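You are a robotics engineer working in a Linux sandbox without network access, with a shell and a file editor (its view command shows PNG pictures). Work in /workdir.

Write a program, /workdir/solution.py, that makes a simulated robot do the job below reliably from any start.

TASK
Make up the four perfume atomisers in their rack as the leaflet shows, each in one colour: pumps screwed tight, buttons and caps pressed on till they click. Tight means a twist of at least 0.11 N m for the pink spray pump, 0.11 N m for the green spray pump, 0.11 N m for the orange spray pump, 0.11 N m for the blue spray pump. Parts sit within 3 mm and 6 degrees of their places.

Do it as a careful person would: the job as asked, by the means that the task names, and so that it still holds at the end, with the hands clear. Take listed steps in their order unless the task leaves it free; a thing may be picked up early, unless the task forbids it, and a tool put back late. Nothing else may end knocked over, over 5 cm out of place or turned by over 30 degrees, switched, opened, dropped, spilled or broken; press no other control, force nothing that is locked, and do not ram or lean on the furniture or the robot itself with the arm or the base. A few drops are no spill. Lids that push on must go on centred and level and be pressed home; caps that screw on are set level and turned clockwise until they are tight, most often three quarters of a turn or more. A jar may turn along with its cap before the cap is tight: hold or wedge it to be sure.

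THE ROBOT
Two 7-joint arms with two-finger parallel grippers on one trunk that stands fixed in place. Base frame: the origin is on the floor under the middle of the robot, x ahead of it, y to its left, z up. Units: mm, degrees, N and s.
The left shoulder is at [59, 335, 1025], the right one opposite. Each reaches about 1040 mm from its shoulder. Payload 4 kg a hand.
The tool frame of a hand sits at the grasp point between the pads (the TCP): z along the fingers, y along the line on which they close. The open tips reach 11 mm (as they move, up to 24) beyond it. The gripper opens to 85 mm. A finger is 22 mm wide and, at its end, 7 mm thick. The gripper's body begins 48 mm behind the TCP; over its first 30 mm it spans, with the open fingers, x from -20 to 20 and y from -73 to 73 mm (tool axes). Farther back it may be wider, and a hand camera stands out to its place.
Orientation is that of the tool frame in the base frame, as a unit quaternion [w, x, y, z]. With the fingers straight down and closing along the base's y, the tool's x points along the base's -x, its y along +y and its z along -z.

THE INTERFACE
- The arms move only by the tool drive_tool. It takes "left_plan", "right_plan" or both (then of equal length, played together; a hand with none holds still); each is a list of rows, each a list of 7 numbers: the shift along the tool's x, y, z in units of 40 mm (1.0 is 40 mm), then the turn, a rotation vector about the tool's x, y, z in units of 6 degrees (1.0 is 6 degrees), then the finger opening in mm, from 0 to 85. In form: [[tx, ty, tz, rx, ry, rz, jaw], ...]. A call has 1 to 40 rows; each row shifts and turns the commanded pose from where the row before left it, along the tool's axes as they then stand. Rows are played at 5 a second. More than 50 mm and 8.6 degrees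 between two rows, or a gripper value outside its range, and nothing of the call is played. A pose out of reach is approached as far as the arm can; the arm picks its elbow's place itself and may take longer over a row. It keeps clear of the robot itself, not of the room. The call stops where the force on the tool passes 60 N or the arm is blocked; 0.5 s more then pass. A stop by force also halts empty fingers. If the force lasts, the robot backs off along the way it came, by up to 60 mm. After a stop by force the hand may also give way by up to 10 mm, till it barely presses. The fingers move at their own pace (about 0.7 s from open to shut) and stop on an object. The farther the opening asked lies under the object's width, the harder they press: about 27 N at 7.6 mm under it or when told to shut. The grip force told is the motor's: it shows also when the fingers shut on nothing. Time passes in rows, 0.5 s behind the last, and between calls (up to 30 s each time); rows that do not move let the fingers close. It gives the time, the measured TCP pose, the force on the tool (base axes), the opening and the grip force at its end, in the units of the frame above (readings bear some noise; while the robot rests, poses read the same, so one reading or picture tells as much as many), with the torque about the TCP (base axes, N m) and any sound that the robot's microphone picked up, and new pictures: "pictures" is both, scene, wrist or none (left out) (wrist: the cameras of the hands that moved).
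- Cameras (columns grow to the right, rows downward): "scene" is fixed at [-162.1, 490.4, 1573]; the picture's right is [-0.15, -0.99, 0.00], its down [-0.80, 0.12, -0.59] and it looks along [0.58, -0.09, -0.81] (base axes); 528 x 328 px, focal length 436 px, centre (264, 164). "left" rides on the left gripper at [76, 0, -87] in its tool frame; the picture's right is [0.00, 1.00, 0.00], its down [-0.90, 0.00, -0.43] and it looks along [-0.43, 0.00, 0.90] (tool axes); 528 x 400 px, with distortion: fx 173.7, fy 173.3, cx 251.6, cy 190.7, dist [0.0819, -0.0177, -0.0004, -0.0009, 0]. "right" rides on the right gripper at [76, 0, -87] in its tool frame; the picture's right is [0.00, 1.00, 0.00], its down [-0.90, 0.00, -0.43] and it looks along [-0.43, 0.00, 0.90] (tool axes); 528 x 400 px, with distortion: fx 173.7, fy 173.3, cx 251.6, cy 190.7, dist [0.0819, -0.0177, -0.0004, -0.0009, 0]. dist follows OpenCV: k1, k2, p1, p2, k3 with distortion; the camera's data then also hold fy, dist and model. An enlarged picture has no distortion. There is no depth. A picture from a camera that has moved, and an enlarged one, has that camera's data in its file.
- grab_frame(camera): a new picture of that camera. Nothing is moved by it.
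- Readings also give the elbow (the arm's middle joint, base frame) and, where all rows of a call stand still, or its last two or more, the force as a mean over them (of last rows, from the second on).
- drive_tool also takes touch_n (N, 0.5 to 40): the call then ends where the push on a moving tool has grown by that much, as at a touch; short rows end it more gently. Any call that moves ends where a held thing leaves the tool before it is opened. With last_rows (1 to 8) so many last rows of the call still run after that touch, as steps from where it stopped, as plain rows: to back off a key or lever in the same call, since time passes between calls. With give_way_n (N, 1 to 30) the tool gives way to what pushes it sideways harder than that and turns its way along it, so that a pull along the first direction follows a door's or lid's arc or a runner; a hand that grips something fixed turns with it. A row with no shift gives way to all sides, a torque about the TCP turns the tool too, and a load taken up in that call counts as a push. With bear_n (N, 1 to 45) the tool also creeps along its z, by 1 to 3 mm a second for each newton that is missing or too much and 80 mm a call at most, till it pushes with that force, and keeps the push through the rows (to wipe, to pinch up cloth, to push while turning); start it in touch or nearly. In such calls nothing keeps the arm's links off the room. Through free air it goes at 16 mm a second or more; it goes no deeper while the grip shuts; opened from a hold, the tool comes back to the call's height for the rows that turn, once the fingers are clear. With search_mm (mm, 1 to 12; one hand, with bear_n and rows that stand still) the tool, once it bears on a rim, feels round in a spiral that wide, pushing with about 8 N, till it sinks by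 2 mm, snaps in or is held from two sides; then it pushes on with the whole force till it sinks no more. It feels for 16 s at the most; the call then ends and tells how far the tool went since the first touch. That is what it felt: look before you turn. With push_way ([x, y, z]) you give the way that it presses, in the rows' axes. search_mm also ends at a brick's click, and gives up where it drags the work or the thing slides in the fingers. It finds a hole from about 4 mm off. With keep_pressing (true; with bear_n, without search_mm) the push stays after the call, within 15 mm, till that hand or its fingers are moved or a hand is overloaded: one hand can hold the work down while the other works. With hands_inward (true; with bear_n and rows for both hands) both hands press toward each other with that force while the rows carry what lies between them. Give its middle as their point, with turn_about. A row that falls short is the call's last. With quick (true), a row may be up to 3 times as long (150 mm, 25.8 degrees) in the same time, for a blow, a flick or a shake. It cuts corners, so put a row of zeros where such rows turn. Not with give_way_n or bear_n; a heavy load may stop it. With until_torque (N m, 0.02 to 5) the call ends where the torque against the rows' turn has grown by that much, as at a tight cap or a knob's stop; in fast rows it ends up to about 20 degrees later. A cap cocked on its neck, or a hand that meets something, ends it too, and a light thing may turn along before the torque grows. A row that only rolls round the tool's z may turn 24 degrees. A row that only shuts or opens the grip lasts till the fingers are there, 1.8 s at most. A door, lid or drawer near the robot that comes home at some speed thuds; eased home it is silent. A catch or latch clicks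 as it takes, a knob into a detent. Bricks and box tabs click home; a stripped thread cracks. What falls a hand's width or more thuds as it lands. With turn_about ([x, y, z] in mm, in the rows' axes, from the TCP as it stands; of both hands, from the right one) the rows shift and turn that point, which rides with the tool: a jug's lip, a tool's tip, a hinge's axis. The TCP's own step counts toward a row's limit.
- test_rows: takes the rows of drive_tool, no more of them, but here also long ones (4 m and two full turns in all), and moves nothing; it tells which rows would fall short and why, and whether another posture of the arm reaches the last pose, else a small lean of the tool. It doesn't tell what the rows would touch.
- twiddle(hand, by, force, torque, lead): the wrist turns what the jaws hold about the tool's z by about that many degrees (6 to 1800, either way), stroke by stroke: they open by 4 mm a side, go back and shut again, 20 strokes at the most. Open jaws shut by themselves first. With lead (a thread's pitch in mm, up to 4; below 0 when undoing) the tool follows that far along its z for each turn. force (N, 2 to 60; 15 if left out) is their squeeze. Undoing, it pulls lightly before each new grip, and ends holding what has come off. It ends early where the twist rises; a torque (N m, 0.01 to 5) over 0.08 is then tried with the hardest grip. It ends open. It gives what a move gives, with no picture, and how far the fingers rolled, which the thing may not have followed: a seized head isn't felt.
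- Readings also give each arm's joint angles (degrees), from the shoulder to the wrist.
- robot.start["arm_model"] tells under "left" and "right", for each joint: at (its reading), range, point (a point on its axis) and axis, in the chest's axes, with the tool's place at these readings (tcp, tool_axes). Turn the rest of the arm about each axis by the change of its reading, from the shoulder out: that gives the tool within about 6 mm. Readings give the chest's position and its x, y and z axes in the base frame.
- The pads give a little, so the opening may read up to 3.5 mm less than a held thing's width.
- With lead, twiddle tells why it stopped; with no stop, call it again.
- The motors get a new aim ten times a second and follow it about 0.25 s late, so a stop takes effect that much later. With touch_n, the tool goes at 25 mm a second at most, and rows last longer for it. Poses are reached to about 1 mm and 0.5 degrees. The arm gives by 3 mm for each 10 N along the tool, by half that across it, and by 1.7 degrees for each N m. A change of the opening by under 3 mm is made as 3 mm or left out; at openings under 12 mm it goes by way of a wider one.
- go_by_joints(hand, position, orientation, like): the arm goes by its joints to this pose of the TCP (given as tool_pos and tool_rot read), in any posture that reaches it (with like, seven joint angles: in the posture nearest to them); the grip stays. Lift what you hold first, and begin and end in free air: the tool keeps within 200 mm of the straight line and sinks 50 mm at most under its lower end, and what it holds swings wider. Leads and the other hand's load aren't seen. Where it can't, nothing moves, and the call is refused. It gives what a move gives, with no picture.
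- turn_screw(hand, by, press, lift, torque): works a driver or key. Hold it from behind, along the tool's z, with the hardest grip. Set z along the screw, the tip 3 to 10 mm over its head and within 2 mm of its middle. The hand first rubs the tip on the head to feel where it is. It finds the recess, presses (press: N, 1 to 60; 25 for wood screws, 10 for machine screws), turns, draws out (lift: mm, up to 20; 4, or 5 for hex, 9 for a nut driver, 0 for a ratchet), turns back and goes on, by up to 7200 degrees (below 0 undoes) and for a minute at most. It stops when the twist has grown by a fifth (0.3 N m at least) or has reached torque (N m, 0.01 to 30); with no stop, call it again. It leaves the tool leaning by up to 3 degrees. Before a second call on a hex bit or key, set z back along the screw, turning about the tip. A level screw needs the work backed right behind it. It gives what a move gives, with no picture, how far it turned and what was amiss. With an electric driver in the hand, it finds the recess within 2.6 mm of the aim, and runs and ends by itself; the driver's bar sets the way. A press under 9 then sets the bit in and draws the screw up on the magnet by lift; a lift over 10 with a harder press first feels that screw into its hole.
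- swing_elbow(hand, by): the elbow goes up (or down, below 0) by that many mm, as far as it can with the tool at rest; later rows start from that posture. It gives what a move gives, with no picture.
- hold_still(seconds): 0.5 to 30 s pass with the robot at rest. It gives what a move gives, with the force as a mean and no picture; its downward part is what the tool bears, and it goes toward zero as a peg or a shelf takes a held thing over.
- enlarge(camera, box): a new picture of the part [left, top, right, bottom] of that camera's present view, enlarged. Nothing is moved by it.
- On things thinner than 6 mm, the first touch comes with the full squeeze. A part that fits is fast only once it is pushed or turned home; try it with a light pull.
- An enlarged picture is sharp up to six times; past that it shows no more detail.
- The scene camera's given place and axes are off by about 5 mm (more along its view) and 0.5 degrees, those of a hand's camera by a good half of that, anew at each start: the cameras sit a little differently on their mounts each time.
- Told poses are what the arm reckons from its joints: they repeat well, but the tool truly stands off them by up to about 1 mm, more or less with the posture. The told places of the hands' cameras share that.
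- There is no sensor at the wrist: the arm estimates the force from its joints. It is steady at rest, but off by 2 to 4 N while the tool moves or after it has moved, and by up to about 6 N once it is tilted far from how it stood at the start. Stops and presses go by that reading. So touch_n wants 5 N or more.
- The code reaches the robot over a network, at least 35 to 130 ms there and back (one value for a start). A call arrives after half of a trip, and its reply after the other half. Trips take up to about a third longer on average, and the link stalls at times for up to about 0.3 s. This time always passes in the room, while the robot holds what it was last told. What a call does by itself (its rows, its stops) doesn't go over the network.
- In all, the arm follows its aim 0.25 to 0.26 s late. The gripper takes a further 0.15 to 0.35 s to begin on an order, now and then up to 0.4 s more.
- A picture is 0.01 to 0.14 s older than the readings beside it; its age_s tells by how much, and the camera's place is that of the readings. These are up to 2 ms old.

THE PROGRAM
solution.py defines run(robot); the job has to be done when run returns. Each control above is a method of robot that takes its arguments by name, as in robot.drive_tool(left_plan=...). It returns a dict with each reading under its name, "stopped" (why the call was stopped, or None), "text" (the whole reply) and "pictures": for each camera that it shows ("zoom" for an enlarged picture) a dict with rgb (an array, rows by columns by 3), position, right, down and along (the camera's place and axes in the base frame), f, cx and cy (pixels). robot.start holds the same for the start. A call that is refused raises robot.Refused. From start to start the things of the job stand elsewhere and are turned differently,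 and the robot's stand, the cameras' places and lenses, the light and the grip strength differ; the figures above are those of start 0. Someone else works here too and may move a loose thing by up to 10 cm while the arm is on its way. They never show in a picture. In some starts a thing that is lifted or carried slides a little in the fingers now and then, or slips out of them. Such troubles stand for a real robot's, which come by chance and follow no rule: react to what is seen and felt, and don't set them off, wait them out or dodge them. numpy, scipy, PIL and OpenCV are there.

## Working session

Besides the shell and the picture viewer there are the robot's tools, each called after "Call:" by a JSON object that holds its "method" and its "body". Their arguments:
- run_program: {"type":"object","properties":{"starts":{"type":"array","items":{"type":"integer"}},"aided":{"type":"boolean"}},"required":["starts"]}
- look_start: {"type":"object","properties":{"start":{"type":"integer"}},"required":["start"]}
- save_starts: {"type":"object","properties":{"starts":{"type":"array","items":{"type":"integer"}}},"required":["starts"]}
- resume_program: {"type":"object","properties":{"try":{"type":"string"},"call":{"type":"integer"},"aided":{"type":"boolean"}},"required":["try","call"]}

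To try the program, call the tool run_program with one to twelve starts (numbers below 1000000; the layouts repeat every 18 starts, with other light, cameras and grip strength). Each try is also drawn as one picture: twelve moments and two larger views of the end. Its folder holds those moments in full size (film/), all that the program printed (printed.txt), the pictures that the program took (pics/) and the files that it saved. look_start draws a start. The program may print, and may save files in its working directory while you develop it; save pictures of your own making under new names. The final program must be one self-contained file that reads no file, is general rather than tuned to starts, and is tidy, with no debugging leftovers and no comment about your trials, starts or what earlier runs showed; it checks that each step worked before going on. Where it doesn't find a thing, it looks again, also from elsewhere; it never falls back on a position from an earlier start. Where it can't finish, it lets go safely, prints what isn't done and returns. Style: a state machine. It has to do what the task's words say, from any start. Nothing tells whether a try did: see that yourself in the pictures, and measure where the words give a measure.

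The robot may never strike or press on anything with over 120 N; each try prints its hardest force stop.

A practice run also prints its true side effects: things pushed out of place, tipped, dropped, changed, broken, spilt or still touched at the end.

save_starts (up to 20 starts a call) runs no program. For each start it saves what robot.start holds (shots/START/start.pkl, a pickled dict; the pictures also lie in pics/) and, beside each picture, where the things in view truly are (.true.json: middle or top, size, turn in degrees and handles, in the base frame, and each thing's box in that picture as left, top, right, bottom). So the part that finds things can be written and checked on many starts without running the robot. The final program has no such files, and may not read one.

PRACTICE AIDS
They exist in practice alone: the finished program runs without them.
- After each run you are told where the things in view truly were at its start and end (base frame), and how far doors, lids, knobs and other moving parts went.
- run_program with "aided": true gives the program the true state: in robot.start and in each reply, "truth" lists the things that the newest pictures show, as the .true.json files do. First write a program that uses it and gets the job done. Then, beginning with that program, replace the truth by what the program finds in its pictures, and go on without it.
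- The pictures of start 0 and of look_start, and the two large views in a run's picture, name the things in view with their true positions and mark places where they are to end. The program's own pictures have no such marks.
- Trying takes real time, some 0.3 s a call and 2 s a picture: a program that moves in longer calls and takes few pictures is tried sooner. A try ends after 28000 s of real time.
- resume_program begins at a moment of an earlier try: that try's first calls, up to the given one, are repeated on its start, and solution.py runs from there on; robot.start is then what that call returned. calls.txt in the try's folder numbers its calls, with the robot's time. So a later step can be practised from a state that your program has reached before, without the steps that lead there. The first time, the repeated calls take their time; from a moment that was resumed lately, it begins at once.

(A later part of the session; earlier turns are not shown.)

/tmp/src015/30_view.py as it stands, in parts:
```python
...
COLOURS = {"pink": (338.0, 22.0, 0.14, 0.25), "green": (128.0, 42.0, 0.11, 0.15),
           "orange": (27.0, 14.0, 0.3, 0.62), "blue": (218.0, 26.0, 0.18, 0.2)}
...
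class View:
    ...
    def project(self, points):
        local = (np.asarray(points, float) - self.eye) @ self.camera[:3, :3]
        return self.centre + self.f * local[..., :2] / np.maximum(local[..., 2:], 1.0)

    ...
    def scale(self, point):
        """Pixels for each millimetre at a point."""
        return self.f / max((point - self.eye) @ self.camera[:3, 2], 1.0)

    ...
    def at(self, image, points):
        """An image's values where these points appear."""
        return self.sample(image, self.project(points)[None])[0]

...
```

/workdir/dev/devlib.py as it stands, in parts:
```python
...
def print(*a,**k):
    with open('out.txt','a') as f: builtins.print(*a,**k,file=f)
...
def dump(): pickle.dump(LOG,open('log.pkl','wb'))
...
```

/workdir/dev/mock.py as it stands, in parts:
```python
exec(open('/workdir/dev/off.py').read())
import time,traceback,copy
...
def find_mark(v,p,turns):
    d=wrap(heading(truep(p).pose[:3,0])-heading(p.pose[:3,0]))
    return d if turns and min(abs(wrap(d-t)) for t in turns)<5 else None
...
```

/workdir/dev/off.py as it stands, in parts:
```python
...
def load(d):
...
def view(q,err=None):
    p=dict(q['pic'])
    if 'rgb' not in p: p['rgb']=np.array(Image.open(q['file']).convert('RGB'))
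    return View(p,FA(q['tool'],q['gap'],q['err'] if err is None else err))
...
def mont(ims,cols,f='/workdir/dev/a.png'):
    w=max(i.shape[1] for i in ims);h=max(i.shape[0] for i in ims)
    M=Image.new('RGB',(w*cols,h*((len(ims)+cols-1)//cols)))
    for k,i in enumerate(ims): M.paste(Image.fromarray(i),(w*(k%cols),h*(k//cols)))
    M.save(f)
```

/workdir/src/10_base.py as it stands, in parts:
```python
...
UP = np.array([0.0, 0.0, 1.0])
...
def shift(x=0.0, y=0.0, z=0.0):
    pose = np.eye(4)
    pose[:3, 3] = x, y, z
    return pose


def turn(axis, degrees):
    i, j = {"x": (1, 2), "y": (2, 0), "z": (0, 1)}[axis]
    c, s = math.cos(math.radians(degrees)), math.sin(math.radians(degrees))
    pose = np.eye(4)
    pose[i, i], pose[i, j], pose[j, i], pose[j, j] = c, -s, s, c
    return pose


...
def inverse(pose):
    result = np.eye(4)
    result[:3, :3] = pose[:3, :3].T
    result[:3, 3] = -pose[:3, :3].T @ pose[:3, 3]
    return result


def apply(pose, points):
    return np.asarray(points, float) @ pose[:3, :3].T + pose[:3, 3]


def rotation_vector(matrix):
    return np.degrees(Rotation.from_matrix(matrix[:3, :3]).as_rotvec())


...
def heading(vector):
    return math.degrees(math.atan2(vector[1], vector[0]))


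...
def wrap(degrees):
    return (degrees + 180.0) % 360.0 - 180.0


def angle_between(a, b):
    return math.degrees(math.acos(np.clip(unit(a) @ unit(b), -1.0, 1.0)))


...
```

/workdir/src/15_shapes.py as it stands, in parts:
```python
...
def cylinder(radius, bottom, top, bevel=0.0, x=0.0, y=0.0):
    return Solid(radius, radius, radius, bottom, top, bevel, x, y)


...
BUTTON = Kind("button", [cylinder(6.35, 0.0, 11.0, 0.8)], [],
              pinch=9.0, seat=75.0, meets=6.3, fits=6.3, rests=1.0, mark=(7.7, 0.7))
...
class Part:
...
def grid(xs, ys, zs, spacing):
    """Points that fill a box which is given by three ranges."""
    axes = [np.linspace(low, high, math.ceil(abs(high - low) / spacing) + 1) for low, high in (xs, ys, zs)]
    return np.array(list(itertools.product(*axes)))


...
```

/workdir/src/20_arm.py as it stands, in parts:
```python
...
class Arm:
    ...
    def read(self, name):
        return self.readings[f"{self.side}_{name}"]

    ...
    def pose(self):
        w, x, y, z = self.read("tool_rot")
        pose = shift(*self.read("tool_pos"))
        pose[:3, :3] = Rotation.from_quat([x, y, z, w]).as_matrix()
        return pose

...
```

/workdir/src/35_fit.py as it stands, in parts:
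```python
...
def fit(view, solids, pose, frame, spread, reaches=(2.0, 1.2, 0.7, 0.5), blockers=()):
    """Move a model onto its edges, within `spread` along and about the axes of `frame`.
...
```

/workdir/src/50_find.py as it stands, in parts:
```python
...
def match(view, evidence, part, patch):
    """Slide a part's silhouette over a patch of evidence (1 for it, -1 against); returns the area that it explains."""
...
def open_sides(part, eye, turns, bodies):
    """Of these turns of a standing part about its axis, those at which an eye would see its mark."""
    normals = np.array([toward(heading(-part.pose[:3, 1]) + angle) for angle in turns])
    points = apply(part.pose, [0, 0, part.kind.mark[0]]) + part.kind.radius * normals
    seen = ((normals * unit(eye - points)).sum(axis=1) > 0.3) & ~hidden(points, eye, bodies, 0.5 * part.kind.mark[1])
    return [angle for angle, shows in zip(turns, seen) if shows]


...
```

```bash
cd /workdir; cat dev/off.py; cat src/30_view.py; grep -n -A22 '== face orange button' runs/016_start17/out.txt | cut -c1-220
```

```text
import glob,os,pickle,sys,json,re
exec(''.join(open(f).read() for f in sorted(glob.glob('/workdir/src/*.py'))))
np.set_printoptions(precision=2,suppress=True,linewidth=200)
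from PIL import Image,ImageDraw
class FA:
    def __init__(s,pose,gap,err): s.pose,s.gap,s.camera_error=pose,gap,np.array(err,float)
def load(d):
    L=pickle.load(open(f'/workdir/runs/{d}/log.pkl','rb'))
    if 'pic' not in L[0]:
        out=[]
        for q in L:
            if 'f' not in q or 'dist' in q: continue
            T=shift(*q['tp']);T[:3,:3]=q['tR']
            out.append(dict(pic=q,tag=q['tag'],side=q['side'],tool=T,gap=q['gap'],err=np.zeros(3),truth=q['truth'],i=len(out)+1))
        return out
    fs=sorted(glob.glob(f'/workdir/runs/{d}/pics/*_zoom.png'),key=lambda f:int(os.path.basename(f).split('_')[0]))
    for i,q in enumerate(L): q['i']=i+1; q['file']=fs[len(fs)-len(L)+i]
    return L
def view(q,err=None):
    p=dict(q['pic'])
    if 'rgb' not in p: p['rgb']=np.array(Image.open(q['file']).convert('RGB'))
    return View(p,FA(q['tool'],q['gap'],q['err'] if err is None else err))
def truth(L): return {t['name']:t for q in L[::-1] for t in (q['truth'] or [])}
def true_board(T):
    po=np.array(T['orange spray pump']['centre']); a=T['orange spray pump']['yaw']
    c=apply(shift(*po)@turn('z',a),[-178,-20,0]); l=turn('z',-a)[:3,:3]@c
    l[0]=round(l[0]/50)*50; l[1]=686+round((l[1]-686)/50)*50; l[2]=758
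    return turn('z',a)@shift(*l)
def draw(v,pts=(),sc=1,text='',crop=None):
    im=cv2.resize(v.rgb.astype(np.uint8),None,fx=sc,fy=sc,interpolation=cv2.INTER_CUBIC)
    for P,c in pts:
        for p in P: cv2.circle(im,tuple(np.round(((p+.5)*sc-.5)*16).astype(int).tolist()),12,c,-1,cv2.LINE_AA,4)
    if crop is not None:
        c,h=crop; im=cv2.getRectSubPix(im,(2*h,2*h),tuple((np.array(c)*sc).tolist()))
    cv2.putText(im,text,(2,12),0,.4,(255,255,0),1); return im
def mont(ims,cols,f='/workdir/dev/a.png'):
    w=max(i.shape[1] for i in ims);h=max(i.shape[0] for i in ims)
    M=Image.new('RGB',(w*cols,h*((len(ims)+cols-1)//cols)))
    for k,i in enumerate(ims): M.paste(Image.fromarray(i),(w*(k%cols),h*(k//cols)))
    M.save(f)
# ---------------------------------------------------------------- pictures

# For each colour: its hue, the hue's tolerance, and the least saturation on plain ground and on wood.
COLOURS = {"pink": (338.0, 22.0, 0.14, 0.25), "green": (128.0, 42.0, 0.11, 0.15),
           "orange": (27.0, 14.0, 0.3, 0.62), "blue": (218.0, 26.0, 0.18, 0.2)}


def ramp(values, low, high):
    return np.clip((values - low) / (high - low), 0.0, 1.0)


class View:
    """An undistorted picture with its camera; a hand's view also knows where its fingers were."""

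    def __init__(self, picture, arm=None):
        self.rgb = np.asarray(picture["rgb"], np.float32)
        self.f = picture["f"]
        self.centre = np.array([picture["cx"], picture["cy"]]) - 0.5
        self.camera = shift(*picture["position"])
        axes = np.array([picture["right"], picture["down"], picture["along"]], float).T
        self.camera[:3, :3] = Rotation.from_matrix(axes).as_matrix()
        self.tool, self.gap = (arm.pose, arm.gap) if arm else (None, None)
        if arm:
            self.camera[:3, 3] += self.tool[:3, :3] @ arm.camera_error

    @property
    def eye(self):
        return self.camera[:3, 3]

    def project(self, points):
        local = (np.asarray(points, float) - self.eye) @ self.camera[:3, :3]
        return self.centre + self.f * local[..., :2] / np.maximum(local[..., 2:], 1.0)

    def on_level(self, pixels, z):
        """Where the lines of sight through these pixels meet the height z."""
        flat = (np.asarray(pixels, float) - self.centre) / self.f
        rays = np.concatenate([flat, np.ones_like(flat[..., :1])], axis=-1) @ self.camera[:3, :3].T
        return self.eye + rays * ((z - self.eye[2]) / np.minimum(rays[..., 2:], -1e-3))

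    def scale(self, point):
        """Pixels for each millimetre at a point."""
        return self.f / max((point - self.eye) @ self.camera[:3, 2], 1.0)

    def sees(self, pixels, border=2.0):
        rows, columns = self.rgb.shape[:2]
        return np.all((pixels >= border) & (pixels <= np.array([columns, rows]) - 1 - border), axis=-1)

    def sample(self, image, pixels):
        """Bilinear samples of an image at pixels given as an n x m x 2 array."""
        pixels = np.asarray(pixels, np.float32)
        return cv2.remap(image, pixels[..., 0], pixels[..., 1], cv2.INTER_LINEAR, borderMode=cv2.BORDER_REPLICATE)

    def at(self, image, points):
        """An image's values where these points appear."""
        return self.sample(image, self.project(points)[None])[0]

    def paint(self, clouds, grow=0):
        """A mask of what the convex hulls of these point clouds cover, grown by some pixels."""
        mask = np.zeros(self.rgb.shape[:2], np.uint8)
        for cloud in clouds:
            corners = cv2.convexHull(np.clip(self.project(cloud), -1e4, 1e4).astype(np.float32))
            cv2.fillConvexPoly(mask, np.round(corners * 16).astype(np.int32), 1, shift=4)
        return grown(mask, grow)

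    @cached_property
    def fingers(self):
        return self.paint([] if self.tool is None else [apply(self.tool, cloud) for cloud in finger_clouds(self.gap)])

    @cached_property
    def tones(self):
        """Hue, saturation and brightness, after the colour cast is taken out."""
        smooth = cv2.GaussianBlur(self.rgb, (0, 0), 0.7)
        top = smooth.max(axis=2)
        grey = (top > 60) & (top < 245) & (top - smooth.min(axis=2) < 0.25 * top)
        if grey.mean() > 0.1:
            cast = np.median(smooth[grey] / smooth[grey].mean(axis=1, keepdims=True), axis=0)
            smooth = smooth / cast.astype(np.float32)
        hue, saturation, brightness = cv2.split(cv2.cvtColor(smooth, cv2.COLOR_RGB2HSV))
        return hue, saturation * brightness / (brightness + 8.0), brightness

    def tint(self, colour, wood=0):
        """From 0 to 1, how surely each pixel has a colour; `wood` marks where the ground is wooden."""
        hue, saturation, _ = self.tones
        middle, tolerance, on_plain, on_wood = COLOURS[colour]
        least = np.where(wood, on_wood, on_plain)
        near = ramp(np.abs(wrap(hue - middle)), 1.2 * tolerance, 0.8 * tolerance)
        return (near * ramp(saturation, least - 0.05, least + 0.05)).astype(np.float32)

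    @cached_property
    def glare(self):
        return ramp(self.rgb.max(axis=2), 235.0, 250.0)

    @cached_property
    def contrast(self):
        """Brightness and two colour differences, on a scale on which shade counts for little."""
        level = np.log(cv2.GaussianBlur(self.rgb, (0, 0), 0.7) + 20.0)
        return level @ np.array([[0.2, 0.7, 0.4], [0.2, -0.7, 0.4], [0.2, 0.0, -0.8]], np.float32)

    def outline(self, cloud, count):
        """Points on the outline of a convex cloud, and their outward normals in the picture."""
        pixels = self.project(cloud)
        order = cv2.convexHull(pixels.astype(np.float32), returnPoints=False)[:, 0]
        order = np.append(order, order[0])
        sides = np.diff(pixels[order], axis=0)
        run = np.concatenate([[0], np.cumsum(np.linalg.norm(sides, axis=1))])
        places = (np.arange(count) + 0.5) / count * run[-1]
        points = np.column_stack([np.interp(places, run, cloud[order, k]) for k in range(3)])
        normals = unit(sides[np.minimum(np.searchsorted(run, places) - 1, len(sides) - 1)]) @ [[0, -1], [1, 0]]
        return points, normals

    def slopes(self, pixels, normals, offsets, image):
        """The slope of an image along each normal, at offsets that lie half a pixel apart."""
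        lines = pixels[:, None] + offsets[:, None] * normals[:, None]
        across = (normals @ [[0, -1], [1, 0]])[:, None]
        profile = sum(self.sample(image, lines + side * across) for side in (-1.5, 0.0, 1.5)) / 3
        return gaussian_filter1d(profile, 2.0, axis=1, order=1)

    def edges(self, pixels, normals, reach, image=None):
        """Along each normal, the offset of the strongest edge within `reach` pixels, and its strength.

        With an image of its own, only edges at which that image falls outward count.
        """
        offsets = np.arange(-reach - 3.0, reach + 3.01, 0.5)
        slope = self.slopes(pixels, normals, offsets, self.contrast if image is None else image)
        strength = np.linalg.norm(slope, axis=2) if image is None else np.maximum(-slope, 0.0)
        best = (strength * np.exp(-0.5 * (offsets / (reach + 1.0)) ** 2))[:, 5:-5].argmax(axis=1) + 5
        before, peak, after = (strength[np.arange(len(best)), best + k] for k in (-1, 0, 1))
        fine = np.clip(0.5 * (before - after) / np.minimum(before - 2 * peak + after, -1e-9), -1, 1)
        return offsets[best] + 0.5 * fine, peak


def grown(mask, pixels):
    return cv2.dilate(mask, cv2.getStructuringElement(cv2.MORPH_ELLIPSE, (2 * round(pixels) + 1,) * 2))


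def shrunk(mask, pixels):
    return 1 - grown(1 - mask, pixels)


885:== face orange button t=985.4 wall=2002
886-  #532 drive r n9 t=988.9 p [ 757.1 -375.7  811.8] e [ 0.21  0.14 -0.31] F [-0.2 -0.9 -0.7] T [-0.09  0.1  -0.05] g 85.3 0.1 q [-5 53  2 71 -9 37 18]  
887-  #533 pic97 face_orange_button
888-    [slide_onto_edges<found_again] d[ 0.33 -0.55  0.  ] r[0. 0. 0.] 
889-    [settle<found_again] sup 0.93 orange button mid[ 832.35 -246.34  762.69] st0 yaw0 top156 sc1.00 d5.0 faced=False TRUE ([832.0, -244.0, 763.0], 33.0, 0) 
890-    [colour_share<found_again] 0.97 
891-    [find_mark<find_front] 35.68867758705176 of 30 str 0.8892573714256287 
892-  #534 drive r n7 t=991.9 p [ 727.2 -348.3  812.6] e [0.71 0.09 0.4 ] F [ 0.3 -1.3 -1.2] T [-0.11  0.12  0.04] g 85.3 0.1 q [  8  49  14  80 -11  32  -6]  
893-  #535 pic98 face_orange_button
894-    [slide_onto_edges<found_again] d[-0.03 -0.14  0.  ] r[0. 0. 0.] 
895-    [settle<found_again] sup 0.93 orange button mid[ 831.92 -245.81  762.69] st0 yaw-0 top62 sc1.00 d5.0 faced=False TRUE ([832.0, -244.0, 763.0], 33.0, 0) 
896-    [colour_share<found_again] 0.98 
897-    [find_mark<find_front] 27.36760851070318 of 29 str 0.5529130697250366 
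898-  #536 drive r n12 t=995.4 p [ 704.5 -289.3  820.5] e [-0.21  0.19 -0.54] F [ 0.8 -1.4 -0.1] T [-0.01  0.13  0.17] g 85.3 0.1 q [ 20  56  29  65 -18  59 -50]  
899-  #537 pic99 face_orange_button
900-    [slide_onto_edges<found_again] d[-0.37  1.55  0.  ] r[0. 0. 0.] 
901-    [settle<found_again] sup 1.00 orange button mid[ 831.55 -244.26  762.69] st0 yaw-0 top141 sc1.00 d5.0 faced=False TRUE ([832.0, -244.0, 763.0], 33.0, 0) 
902-    [colour_share<found_again] 0.99 
903-    [find_mark<find_front] None of 30 str 0.007623434066772461 
904-   -> orange button mid[ 831.93 -245.74  762.69] st0 yaw27 top-31 sc1.00 d5.0 faced=True TRUE ([832.0, -244.0, 763.0], 33.0, 0)
905-== pick orange button t=995.4 wall=2017
906-    [plan<pick] right pick[27. 20.] put[225.  20.] final=True open29 cost7 goal[ 559.14 -464.25  842.19] held[-4.04 -0.   27.11] 
907-  #538 drive r n16 t=1000.1 p [ 827.1 -248.   800.3] e [ 0.01  0.27 -0.59] F [-0.5 -1.8  1. ] T [ 0.17 -0.01  0.37] g 28.9 0.0 q [  2  65   0  46 -10  51  30]  
```

```bash
cd /workdir; cat > dev/noz2.py <<'E'
exec(open('/workdir/dev/off.py').read())
import pickle
D=[]
for d in sorted(glob.glob('runs/01[56]_*')):
    d=os.path.basename(d)
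    L=load(d)
    txt=open(f'runs/{d}/out.txt').read()
    for q in L:
        m=re.match(r'face_(\w+)_button',q['tag'])
        if not m: continue
        blk=txt.split(f" pic{q['i']} {q['tag']}\n")[1].split('\n  #')[0]
        s=re.search(r'settle<found_again\] sup (\S+) .* mid\[(.*?)\] st0 .*TRUE \((\[.*?\]), (\S+), (\S+)\)',blk)
        if not s: continue
        mid=np.array(s[2].split(),float)
        f=re.search(r'find_mark<find_front\] (\S+)',blk)
        v=view(q)
        D.append(dict(d=d,i=q['i'],colour=m[1],mid=mid,true=eval(s[3]),yaw=float(s[4]),old=eval(f[1]) if f else None,q=q))
pickle.dump(D,open('/tmp/noz.pkl','wb'))
ims=[]
for e in D:
    v=view(e['q'])
    rel=wrap(heading(v.eye-e['mid'])-(e['yaw']-90))
    e['rel']=rel
    el=90-angle_between(v.eye-e['mid'],UP)
    if abs(rel)<85:
        err=None if e['old'] is None else wrap(e['old']-e['yaw'])
        print(e['d'],e['i'],e['colour'],'rel %.0f el %.0f sc %.1f'%(rel,el,v.scale(e['mid'])),'err',None if err is None else round(err,1))
        c=v.project(e['mid'])
        im=cv2.getRectSubPix(v.rgb.astype(np.uint8),(110,110),tuple(c.tolist()))
        im=cv2.resize(im,None,fx=1.6,fy=1.6,interpolation=cv2.INTER_CUBIC)
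        cv2.putText(im,'%s %d r%.0f e%s'%(e['d'][2:3]+'.'+e['d'][9:],e['i'],rel,'-' if err is None else '%.0f'%err),(2,12),0,.4,(255,255,0),1)
        ims.append(im)
print(len(D),len(ims))
mont(ims,10)
E
python3 dev/noz2.py | awk '{print}' | column -c 200 | head -70
```

```text
bash: column: command not found
```

View /workdir/dev/a.png

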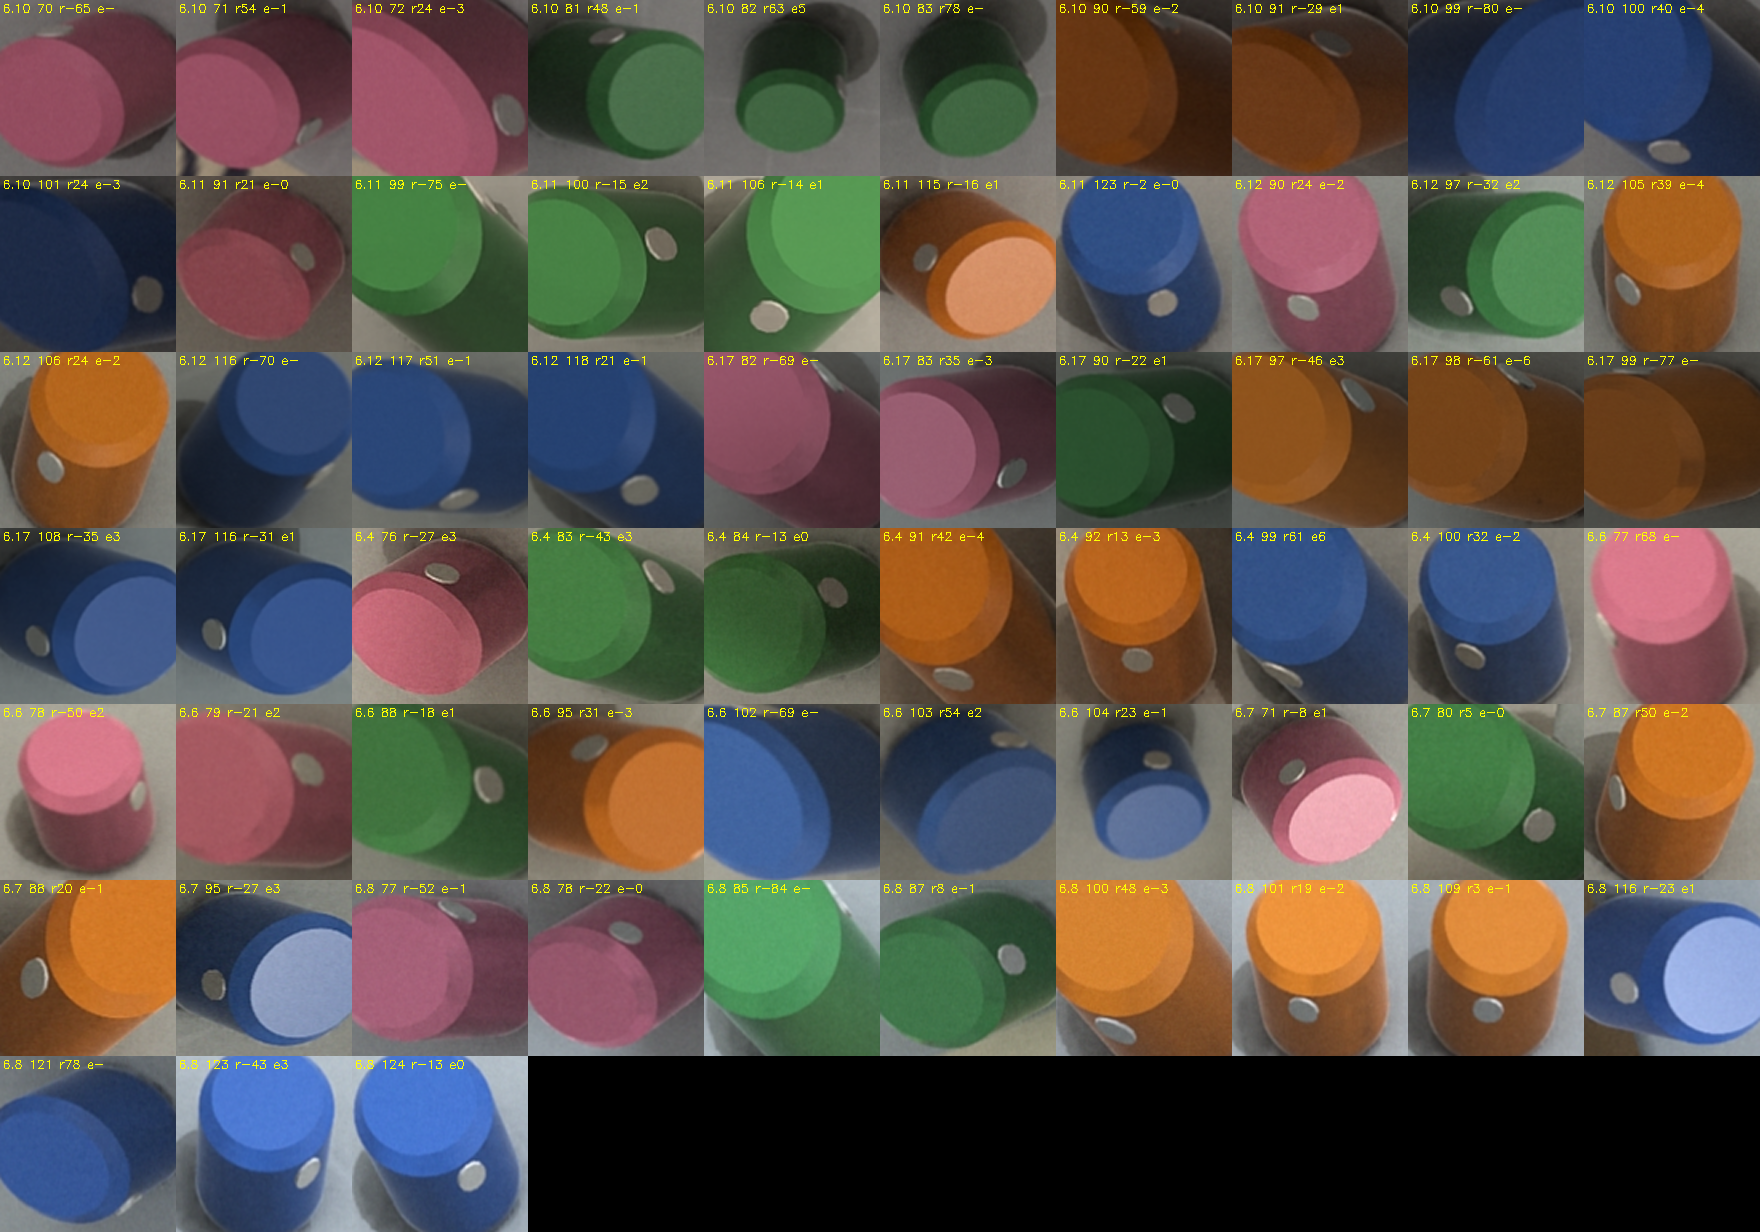

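```bash
cd /workdir; cat > dev/noz3.py <<'E'
exec(open('/workdir/dev/off.py').read())
D=pickle.load(open('/tmp/noz.pkl','rb'))
E=[]
for e in D:
    v=view(e['q']); e['v']=v
    e['rel']=wrap(heading(v.eye-e['mid'])-(e['yaw']-90))
    e['part']=Part(e['colour'],BUTTON,shift(*e['mid'])@shift(z=-5.5))
    if abs(e['rel'])<75: E.append(e)
E.sort(key=lambda e:e['rel'])
print(len(E)); print('rel  ',' '.join('%3.0f'%e['rel'] for e in E))
# edge fit of a disc
def edgefit(e,r,out,z,a0,free=False):
    part=e['part']; pose=part.pose@turn('z',a0)
    disc=cylinder(r,0,out,0.0)
    P=pose@shift(0,-BUTTON.radius,z)@turn('x',90)
    frame=part.pose@turn('z',a0)@shift(z=z)
    Q,s=fit(e['v'],[disc],P,frame,[0,0,0.5,0,0,10],(1.0,0.7,0.5,0.4))
    M=Q@inverse(P)
    return wrap(a0+rotation_vector(M)[2]-e['yaw']),s,(Q-P)[2,3]
for r,out in ((1.2,.3),(1.3,.3),(1.3,.4),(1.3,.5),(1.4,.4),(1.5,.4)):
    R=np.array([edgefit(e,r,out,7.7,e['yaw']+3*(-1)**i) for i,e in enumerate(E)])
    ok=np.array([abs(e['rel'])<56 for e in E])
    print(r,out,' '.join('%3.0f'%x for x in R[:,0]),'| rms %.2f sup %.2f dz %.2f'%(np.sqrt(np.mean(R[ok,0]**2)),R[ok,1].mean(),np.median(R[ok,2])))
for out,z in itertools.product((0,.3,.4,.5),(7.5,7.7)):
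    def nozzle_strength(view, colour, pose):
        hue, saturation, _ = view.tones
        purity = (saturation * np.cos(np.radians(hue - COLOURS[colour][0]))).astype(np.float32)
        half=0.7
        nozzle = grid((-half, half), (-BUTTON.radius-out,) * 2, (z - half, z + half), half / 2)
        usual = max(np.median(view.at(purity, apply(pose, nozzle - 4.2 * UP))), 0.1)
        return float(np.clip(1 - view.at(purity, apply(pose, nozzle)).mean() / usual, 0, 1))
    R=[]
    for e in E:
        a=find_mark(e['v'],e['part'],open_sides(e['part'],e['v'].eye,list(range(0,360,4)),[]))
        R.append(np.nan if a is None else wrap(a-e['yaw']))
    R=np.array(R)
    print(out,z,' '.join('%3.0f'%x for x in R),'| rms %.2f'%np.sqrt(np.nanmean(R[ok]**2)))
E
python3 dev/noz3.py
```

```text
58
rel   -75 -70 -69 -69 -65 -61 -59 -52 -50 -46 -43 -43 -35 -32 -31 -29 -27 -27 -23 -22 -22 -21 -18 -16 -15 -14 -13 -13  -8  -2   3   5   8  13  19  20  21  21  23  24  24  24  24  31  32  35  39  40  42  48  48  50  51  54  54  61  63  68
1.2 0.3   1   2   3  -2   1   1   2  -1   0  -1  -1  -1  -1  -1  -1  -1  -0  -1  -2  -2  -1  -1   1  -2   1  -1   2  -2   1  -2   2  -2   2  -3   1  -0   2   1   2   1   1  -0   1   0   1   0   0  -1   0   0   0   1   1   1  -2   2  -0  -5 | rms 1.24 sup 0.71 dz 0.15
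1.3 0.3   3   3   4  -1   2   2   2  -0   0  -1   0  -0   0  -1  -1  -1   1  -0  -1  -2  -0  -0   1  -1   1   0  -1  -1   0  -1   0  -0   1  -3  -0  -0   1   1   1  -0  -0  -1   0  -0   1  -0  -0  -1  -0  -1  -1   1   1   1  -2   1  -1  -4 | rms 0.82 sup 0.89 dz 0.23
1.3 0.4   2   3   3  -1   2   1   2  -0  -0  -2  -0  -1   0  -1  -1  -1   0  -0  -1  -2  -1  -0   0  -1   1   0  -1  -0  -0  -0   0  -0   1  -2   0   0   2   1   2  -0  -0  -1   1  -0   1  -0   0  -1  -0  -0  -1   2   2   1  -1   1  -1  -4 | rms 0.93 sup 0.95 dz 0.37
1.3 0.5   3   3   3  -1   2   1   2  -0  -0  -2  -1  -1   0  -1  -1  -1   0  -0  -0  -2  -1  -0  -0  -1   1   0  -1  -0  -0  -0  -1   0   1  -2   0   0   2   1   2   0   0  -1   1   0   2  -0   1  -0  -0  -0  -1   2   2   2  -1   1  -1  -4 | rms 1.03 sup 0.97 dz 0.47
1.4 0.4   3   3   3  -0   2   2   3   1   1  -1   0  -0   1  -0  -1  -1   1   0  -0  -2  -1   0  -0  -0   1   1  -0  -0   0  -0  -0   0   0  -2  -1  -0   1   1   1  -0  -1  -2   0  -1   1  -1  -0  -1  -1   0  -2   1   1   1  -2   1  -2  -5 | rms 0.83 sup 0.99 dz 0.40
1.5 0.4   5   3   3   0   3   2   3   1   1  -1   1  -0   1   0  -0  -1   1   1  -0  -1  -1  -0  -0   0   1   0  -0  -0  -0  -0  -0   0   0  -1  -1   0   1   1   1  -1  -1  -2   0  -0   1  -1   0  -1  -1  -1  -2   1   1  -0  -3  -0  -2  -5 | rms 0.89 sup 0.99 dz 0.37
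0 7.5 nan nan nan nan nan  -6  -2  -1   2   3   3   4   3   2   2   1   3   3   1  -0   1   2   1   1   2   2   0   1   1  -0  -1  -0  -1  -3  -2  -2  -1  -0  -1  -2  -3  -4  -2  -3  -2  -3  -4  -5  -5  -2  -3  -2  -2   2  -1   6   5 nan | rms 2.37
0 7.7 nan nan nan nan nan  -6  -2  -1   2   3   3   3   3   2   1   1   3   2   1  -0   1   2   1   1   2   1   0   0   1  -0  -1  -0  -1  -3  -2  -1  -1  -0  -1  -2  -3  -3  -2  -3  -2  -3  -4  -4  -4  -1  -3  -2  -1   2  -1   6   5 nan | rms 2.11
0.3 7.5 nan nan nan nan  -8  -6  -2  -2   1   1   2   2   2   1   0  -0   1   2   0  -1   1   1   1   1   2   1  -0   0   0  -0  -1   0  -0  -2  -2  -1   0   1  -0  -1  -2  -2  -1  -2  -1  -1  -2  -3  -3  -1  -2  -1  -1   2   0   6   5 nan | rms 1.42
0.3 7.7 nan nan nan -10  -9  -6  -2  -2   1   1   2   2   2   1  -0  -0   1   2   0  -1   1   1   1   1   1   1  -1   0   0  -0  -1   0  -0  -2  -1  -1   0   1  -0  -1  -2  -2  -1  -1  -1  -1  -2  -3  -3  -1  -2  -1  -1   3   0   6   5 nan | rms 1.29
0.4 7.5 nan nan nan nan  -8  -6  -3  -2   1  -0   1   1   1   0  -1  -1   1   1  -0  -2  -0   0   0   1   1   0  -0  -0   0   0  -1   0  -0  -2  -1  -0   0   1  -0  -1  -2  -2  -1  -1  -0  -1  -1  -2  -3  -0  -2  -0  -1   2   0   6   5 nan | rms 1.10
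0.4 7.7 nan nan nan -10  -9  -6  -3  -2   1  -0   1   1   1   0  -1  -1   1   1   0  -1   0   0   0   0   1   0  -1  -0   0  -0  -1   0  -0  -2  -1  -0   0   1   0  -1  -2  -2  -0  -1  -0  -0  -1  -2  -2  -0  -2  -0  -1   3   1   6   5 nan | rms 1.04
0.5 7.5 nan nan nan nan nan  -6  -2  -2   0 nan  -0   0   0  -1  -1  -2   0   1  -1  -2  -1   0   0   0   1   0  -1  -1  -0   0  -1   0  -0  -2  -1   0   1   1   0  -0  -2  -1  -0  -0   0   0  -0  -2  -2   0  -2   2  -0   2   1   6   5 nan | rms 1.02
0.5 7.7 nan nan nan nan  -9  -6  -3  -2   0  -1  -0   0   0  -1  -1  -2   0   1  -1  -2  -1  -0  -0   0   1   0  -1  -0  -0   0  -1   0  -0  -2  -1   0   1   2   0  -0  -1  -1  -0  -0   1   0  -0  -1  -2   1  -1   2  -0   3   1   6   6 nan | rms 1.00
```

```bash
cd /workdir; sh(){ n=$(grep -n "$2" runs/$1/out.txt | head -1 | cut -d: -f1); sed -n "$((n-$3)),$((n+$4))p" runs/$1/out.txt | sed -E 's/ T \[[^]]*\]//; s/ q \[[^]]*\]//' | cut -c1-230; echo; }; sh 016_start6 "^green vial" 30 22
```

```text
  #48 drive r n9 t=80.0 p [ 632.8 -323.2  812. ] e [-0.24 -0.41 -0.27] F [-1.4 -0.6  1.4] g 44.0 0.1 {'touch_n': 9.0} 
  #49 drive r n1 t=81.9 p [ 633.  -323.3  812.3] e [-0.04 -0.51  0.03] F [-1.4 -0.8  1.5] g 28.0 37.0  
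  #50 drive r n3 t=83.0 p [ 632.7 -323.3  832.3] e [-0.36 -0.52  0.02] F [-1.4 -1.6 -0.5] g 28.0 36.8  
== insert green vial t=83.0 wall=120
  #51 drive r n12 t=86.0 p [ 535.5 -486.1  900.5] e [-0.26 -0.04  0.19] F [-0.4 -0.3 -0.9] g 28.0 37.0  
  #52 pic21 insert_green_vial
    [seen_in_hand<check_hold] change [ 0.53 -1.18  0.1 ] rot[ 0.01 -0.   -0.03] mid[ 537.06 -482.77  874.76] 
    [check_hold<insert] held[-6.33 -1.18 55.5 ] TRUE ([538.0, -484.0, 876.0], -135.0, 0) 
  #53 pic22 insert_green_vial
    [sight_pocket<insert] d[-0.75 -0.4   0.  ] 
  #54 drive r n12 t=89.5 p [ 567.5 -455.3  846.3] e [0.42 0.34 0.03] F [-0.8 -1.3 -0.9] g 28.0 37.1  
  #55 drive r n1 t=90.2 p [ 566.6 -456.5  845. ] e [ 0.2  -0.6   0.17] F [-0.7 -0.9 -0.8] g 28.0 37.2  
  #56 drive r n1 t=91.0 p [ 566.7 -455.   843.5] e [-0.11 -0.08  0.22] F [-1.  -1.1 -0.4] g 28.0 36.4  
  #57 drive r n11 t=94.0 p [ 566.4 -455.7  825. ] e [-0.42 -0.79  3.65] F [-0.5 -0.5  1.3] g 28.0 37.0 {'touch_n': 6.0} ["stopped in row 11 (right hand): the force on the tool changed by as much as was asked; the commanded pose no
  #58 drive r n8 t=111.2 p [ 565.4 -456.1  824.9] e [-1.  -0.4 -0.1] F [-1.8 -0.4  8.1] g 28.0 37.3 {'bear_n': 7.0, 'push_way': [-0.17343510473940568, -0.003163867553269105, 0.984840217693275], 'search_mm': 3.0} ['the right tool w
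    [feed<insert] False TRUE [([568.0, -454.0, 798.0], -135.0, 1)] 
  #59 drive r n8 t=113.4 p [ 535.2 -487.7  896.1] e [-0.28 -0.05 -4.16] F [-0.5  0.  -1.4] g 28.0 36.6  
  #60 hold_ r n0 t=114.5 p [ 535.1 -487.6  895.9] e [-0.38  0.05 -4.36] F [-0.5 -0.1 -1.6] g 28.0 36.8 {'seconds': 0.5} 
  #61 drive r n1 t=115.3 p [ 535.1 -487.8  900.1] e [-0.37 -0.15 -0.21] F [-1.  -0.5 -2. ] g 28.0 36.7  
  #62 pic23 insert_green_vial
    [seen_in_hand<check_hold] change [ 0.47 -0.32  0.08] rot[ 0.01  0.   -0.04] mid[ 536.82 -483.93  874.36] 
    [check_hold<insert] held[-5.86 -1.5  55.58] TRUE ([538.0, -486.0, 873.0], -135.0, 0) 
  #63 pic24 insert_green_vial
    [sight_pocket<insert] d[-1.8  -0.82  0.  ] 
  #64 drive r n12 t=118.7 p [ 566.1 -456.5  846.4] e [0.16 0.2  0.07] F [-2.5  1.1  0.1] g 28.0 36.5  
  #65 drive r n1 t=119.5 p [ 565.5 -457.5  845.2] e [-0.13 -0.48  0.37] F [-1.9  1.5  0. ] g 28.0 36.8  
  #66 drive r n1 t=120.3 p [ 565.6 -455.8  843.4] e [-0.36  0.46  0.06] F [-1.8  1.4 -0.4] g 28.0 36.7  
  #67 drive r n12 t=123.5 p [ 565.7 -456.3  824.9] e [-0.28 -0.05  3.59] F [-1.1 -0.1  1.2] g 28.0 36.9 {'touch_n': 6.0} ["stopped in row 12 (right hand): the force on the tool changed by as much as was asked; the commanded pose n
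  #68 drive r n8 t=140.7 p [ 565.5 -456.8  824.9] e [-0.2 -0.5  0. ] F [0.3 0.3 6.4] g 28.0 36.8 {'bear_n': 7.0, 'push_way': [-0.17687074829931973, -0.0008803521408563414, 0.984233693477391], 'search_mm': 3.0} ['the right tool wen
    [feed<insert] False TRUE [([569.0, -454.0, 798.0], -134.0, 1)] 
green vial, INSERT: it doesn't go in
== recover green vial t=140.7 wall=303
  #69 hold_ r n0 t=141.8 p [ 565.6 -456.8  824.8] e [ 0.1  0.  -0.1] F [0.3 0.3 6.4] g 28.0 36.8 {'seconds': 0.5} 
  #70 pic25 recover_green_vial
    [seen_in_hand<check_hold] change [ 0.82 -0.03  0.16] rot[ 0.01  0.   -0.04] mid[ 568.21 -451.93  799.14] 
    [check_hold<carry_back] held[-5.04 -1.53 55.74] TRUE ([569.0, -454.0, 798.0], -134.0, 1) 
  #71 drive r n14 t=145.5 p [ 630.3 -327.2  855.5] e [-0.81 -2.81 -4.84] F [-2.1 -1.8  1.5] g 28.0 37.2  
  #72 hold_ r n0 t=146.6 p [ 630.4 -327.4  855.1] e [-0.71 -3.01 -5.24] F [-1.9 -1.8  1.2] g 28.0 36.4 {'seconds': 0.5} 
  #73 drive r n1 t=147.4 p [ 631.6 -323.7  861.5] e [0.39 0.69 1.19] F [-3.1 -1.4 -0.6] g 28.0 37.3  
  #74 hold_ r n0 t=148.5 p [ 631.4 -323.9  861. ] e [0.19 0.49 0.69] F [-3.1 -1.1 -0.7] g 28.0 36.1 {'seconds': 0.5} 
  #75 drive r n17 t=152.6 p [ 631.5 -324.3  814.8] e [ 0.09 -0.4   3.43] F [-1.9 -0.2  1.8] g 28.0 36.6 {'touch_n': 6.0} ["stopped in row 17 (right hand): the force on the tool changed by as much as was asked; the commanded pose n
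  #76 hold_ r n0 t=153.7 p [ 631.5 -324.3  814.8] e [0. 0. 0.] F [-2.  -0.2  1.7] g 28.0 37.1 {'seconds': 0.5} 
  #77 drive r n1 t=154.9 p [ 631.5 -324.3  814.8] e [0. 0. 0.] F [-2.  -0.2  1.4] g 38.4 0.2  
  #78 drive r n4 t=156.3 p [ 631.4 -324.7  855.3] e [-0.15 -0.38  0.5 ] F [-0.8 -0.4 -0.2] g 38.4 0.0  
== seek green vial t=156.3 wall=337
  #79 drive r n6 t=158.9 p [ 594.  -322.6  853.7] e [-0.42  0.7  -0.12] F [-1.1 -1.1 -0.5] g 85.2 0.1  
  #80 pic26 seek_green_vial
    [take_in<seek]  
  #81 pic27 seek_green_vial
    [take_in<seek]  cpu0.7
   -> green vial mid[ 634.92 -323.49  786.55] st0 yaw1 top66 sc0.87 d4.4 faced=False TRUE ([636.0, -325.0, 788.0], -179.0, 0)
== face green vial t=158.9 wall=343
  #82 drive r n9 t=162.9 p [ 628.5 -230.7  880.8] e [-0.14 -0.23  0.08] F [-0.1 -0.7 -0.4] g 85.2 0.0  
```

```bash
cd /workdir; sh(){ n=$(grep -n "$2" runs/$1/out.txt | head -1 | cut -d: -f1); sed -n "$((n-$3)),$((n+$4))p" runs/$1/out.txt | sed -E 's/ T \[[^]]*\]//; s/ q \[[^]]*\]//' | cut -c1-200; echo; }; sh 016_start8 "^orange button" 9 0;  sh 016_start11 "^pink button" 9 0; sh 016_start12 "^pink vial" 7 5; sh 016_start17 "^blue button" 6 5
```

```text
    [colour_share<found_again] 0.97 
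    [find_mark<find_front] 218.68329965503912 of 29 str 0.8842737078666687 
   -> orange button mid[553.84 -69.61 762.62] st0 yaw-141 top-43 sc1.00 d5.0 faced=True TRUE ([553.0, -70.0, 763.0], -139.0, 0)
== pick orange button t=1033.4 wall=1893
    [plan<pick] left pick[-81.  20.] put[-30.  20.] final=True open29 cost6 goal[724.14 -82.3  842.12] held[-4.04  0.   27.11] 
  #553 drive l n11 t=1037.0 p [552.8 -63.7 801.3] e [-0.23  0.52  0.5 ] F [ 0.5 -0.2  0.3] g 28.7 0.1  
  #554 pic102 pick_orange_button
    [slide_onto_edges<found_again] d[ 2.49 -2.92  0.  ] r[0. 0. 0.] 
    [settle<found_again] sup 0.14 orange button mid[556.35 -72.53 762.62] st0 yaw-141 top-20 sc1.00 d5.0 faced=True TRUE ([601.0, -115.0, 763.0], -138.0, 0) 
orange button, PICK: it is no longer where it was

    [colour_share<found_again] 0.99 
    [find_mark<find_front] None of 31 str 0.01681727170944214 
   -> pink button mid[780.1  -72.74 762.71] st0 yaw0 top-97 sc0.90 d4.6 faced=False TRUE ([781.0, -73.0, 763.0], 88.0, 0)
== pick pink button t=921.1 wall=1829
    [plan<pick] right pick[ 0. 10.] put[130.  10.] final=False open29 cost24 goal[555.56  80.05 757.21] held[-1.9 -0.  26.8] cpu1.5
  #475 drive r n12 t=926.9 p [777.4 -72.7 800.9] e [ 0.07 -0.01  0.11] F [-2.4 -1.8  2.7] g 29.6 0.0  
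  #476 pic78 pick_pink_button
    [slide_onto_edges<found_again] d[-4.94 -1.23  0.  ] r[0. 0. 0.] 
    [settle<found_again] sup 0.26 pink button mid[774.88 -74.08 762.71] st0 yaw0 top-94 sc0.90 d4.6 faced=False TRUE ([791.0, -4.0, 763.0], 96.0, 0) 
pink button, PICK: it is no longer where it was

    [colour_share<found_again] 0.98 
  #32 drive l n1 t=66.0 p [547.7 343.2 798.3] e [0.28 0.74 0.35] F [-2.5  2.6 -3.6] g 44.3 0.2  
  #33 drive l n8 t=68.1 p [547.4 342.9 766.7] e [0.   0.38 0.04] F [-1.5  2.3 -3.3] g 44.3 0.0 {'touch_n': 9.0} 
  #34 drive l n1 t=69.5 p [547.4 342.9 766.6] e [ 0.    0.38 -0.06] F [-1.7  2.3 -3.3] g 28.1 23.7  
  #35 drive l n3 t=70.6 p [547.1 343.3 786.9] e [-0.3   0.8   0.21] F [-2.2  3.  -3.9] g 28.1 23.8  
== set_down pink vial t=70.6 wall=82
  #36 drive l n38 t=72.2 p [546.7 342.7 894.5] e [-43.97 584.18  69.3 ] F [-1.4  3.5 -2.9] g 0.0 19.4  ['stopped in row 7 (left hand): the held thing left the tool; the commanded pose is now the measu
pink vial, SET_DOWN: the left arm was stopped: stopped in row 7 (left hand): the held thing left the tool; the commanded pose is now the measured one
== recover pink vial t=72.2 wall=85
  #37 hold_ l n0 t=73.2 p [546.7 342.8 894.1] e [ 0.   0.1 -0.4] F [-0.7  3.3 -3.2] g 0.0 19.1 {'seconds': 0.5} 
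  #38 hold_ l n0 t=74.3 p [546.6 342.8 894. ] e [-0.1  0.  -0.1] F [-0.7  3.2 -3.1] g 0.0 19.7 {'seconds': 0.5} 
  #39 hold_ l n0 t=75.3 p [546.6 342.8 894. ] e [0. 0. 0.] F [-0.6  3.2 -3.2] g 0.0 19.4 {'seconds': 0.5} 
  #40 drive l n1 t=76.5 p [546.6 342.8 894. ] e [0. 0. 0.] F [-0.8  3.3 -3.2] g 10.0 0.0  

  #569 drive r n1 t=1048.7 p [ 659.9 -187.7  801.5] e [-0.47  0.31  0.8 ] F [ 2.1 -0.6 -0.6] g 28.9 0.0  
  #570 drive r n5 t=1050.2 p [ 660.2 -188.4  783.8] e [-0.17 -0.38 -0.15] F [-0.5 -1.3 -0.4] g 28.9 0.0 {'touch_n': 9.0} 
  #571 drive r n1 t=1051.4 p [ 660.2 -188.   784.9] e [-0.17  0.02  0.95] F [-1.4 -1.9 -0.1] g 12.7 27.7  
  #572 drive r n3 t=1052.5 p [ 660.4 -187.7  804.7] e [0.02 0.34 0.75] F [ 0.9 -1.5  0.4] g 12.7 27.9  
== insert blue button t=1052.5 wall=2109
  #573 drive r n17 t=1054.7 p [ 572.1 -330.7  864.8] e [104.48 166.21 -41.36] F [ 0.5 -3.2  0.4] g 0.0 22.0  ['stopped in row 9 (right hand): the held thing left the tool; the commanded pose is now th
blue button, INSERT: the right arm was stopped: stopped in row 9 (right hand): the held thing left the tool; the commanded pose is now the measured one
== recover blue button t=1054.7 wall=2112
  #574 hold_ r n0 t=1055.7 p [ 572.  -330.7  864.9] e [-0.1  0.   0.1] F [1.2 0.  0.6] g 0.0 22.3 {'seconds': 0.5} 
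  #575 hold_ r n0 t=1056.8 p [ 572.  -330.8  864.8] e [ 0.  -0.1 -0.1] F [1.2 0.  0.8] g 0.0 22.9 {'seconds': 0.5} 
  #576 hold_ r n0 t=1057.8 p [ 572.  -330.7  864.8] e [0.  0.1 0. ] F [1.1 0.  0.7] g 0.0 23.0 {'seconds': 0.5} 
  #577 drive r n1 t=1058.8 p [ 572.  -330.7  864.8] e [0. 0. 0.] F [1.2 0.  0.7] g 9.9 0.1  
```

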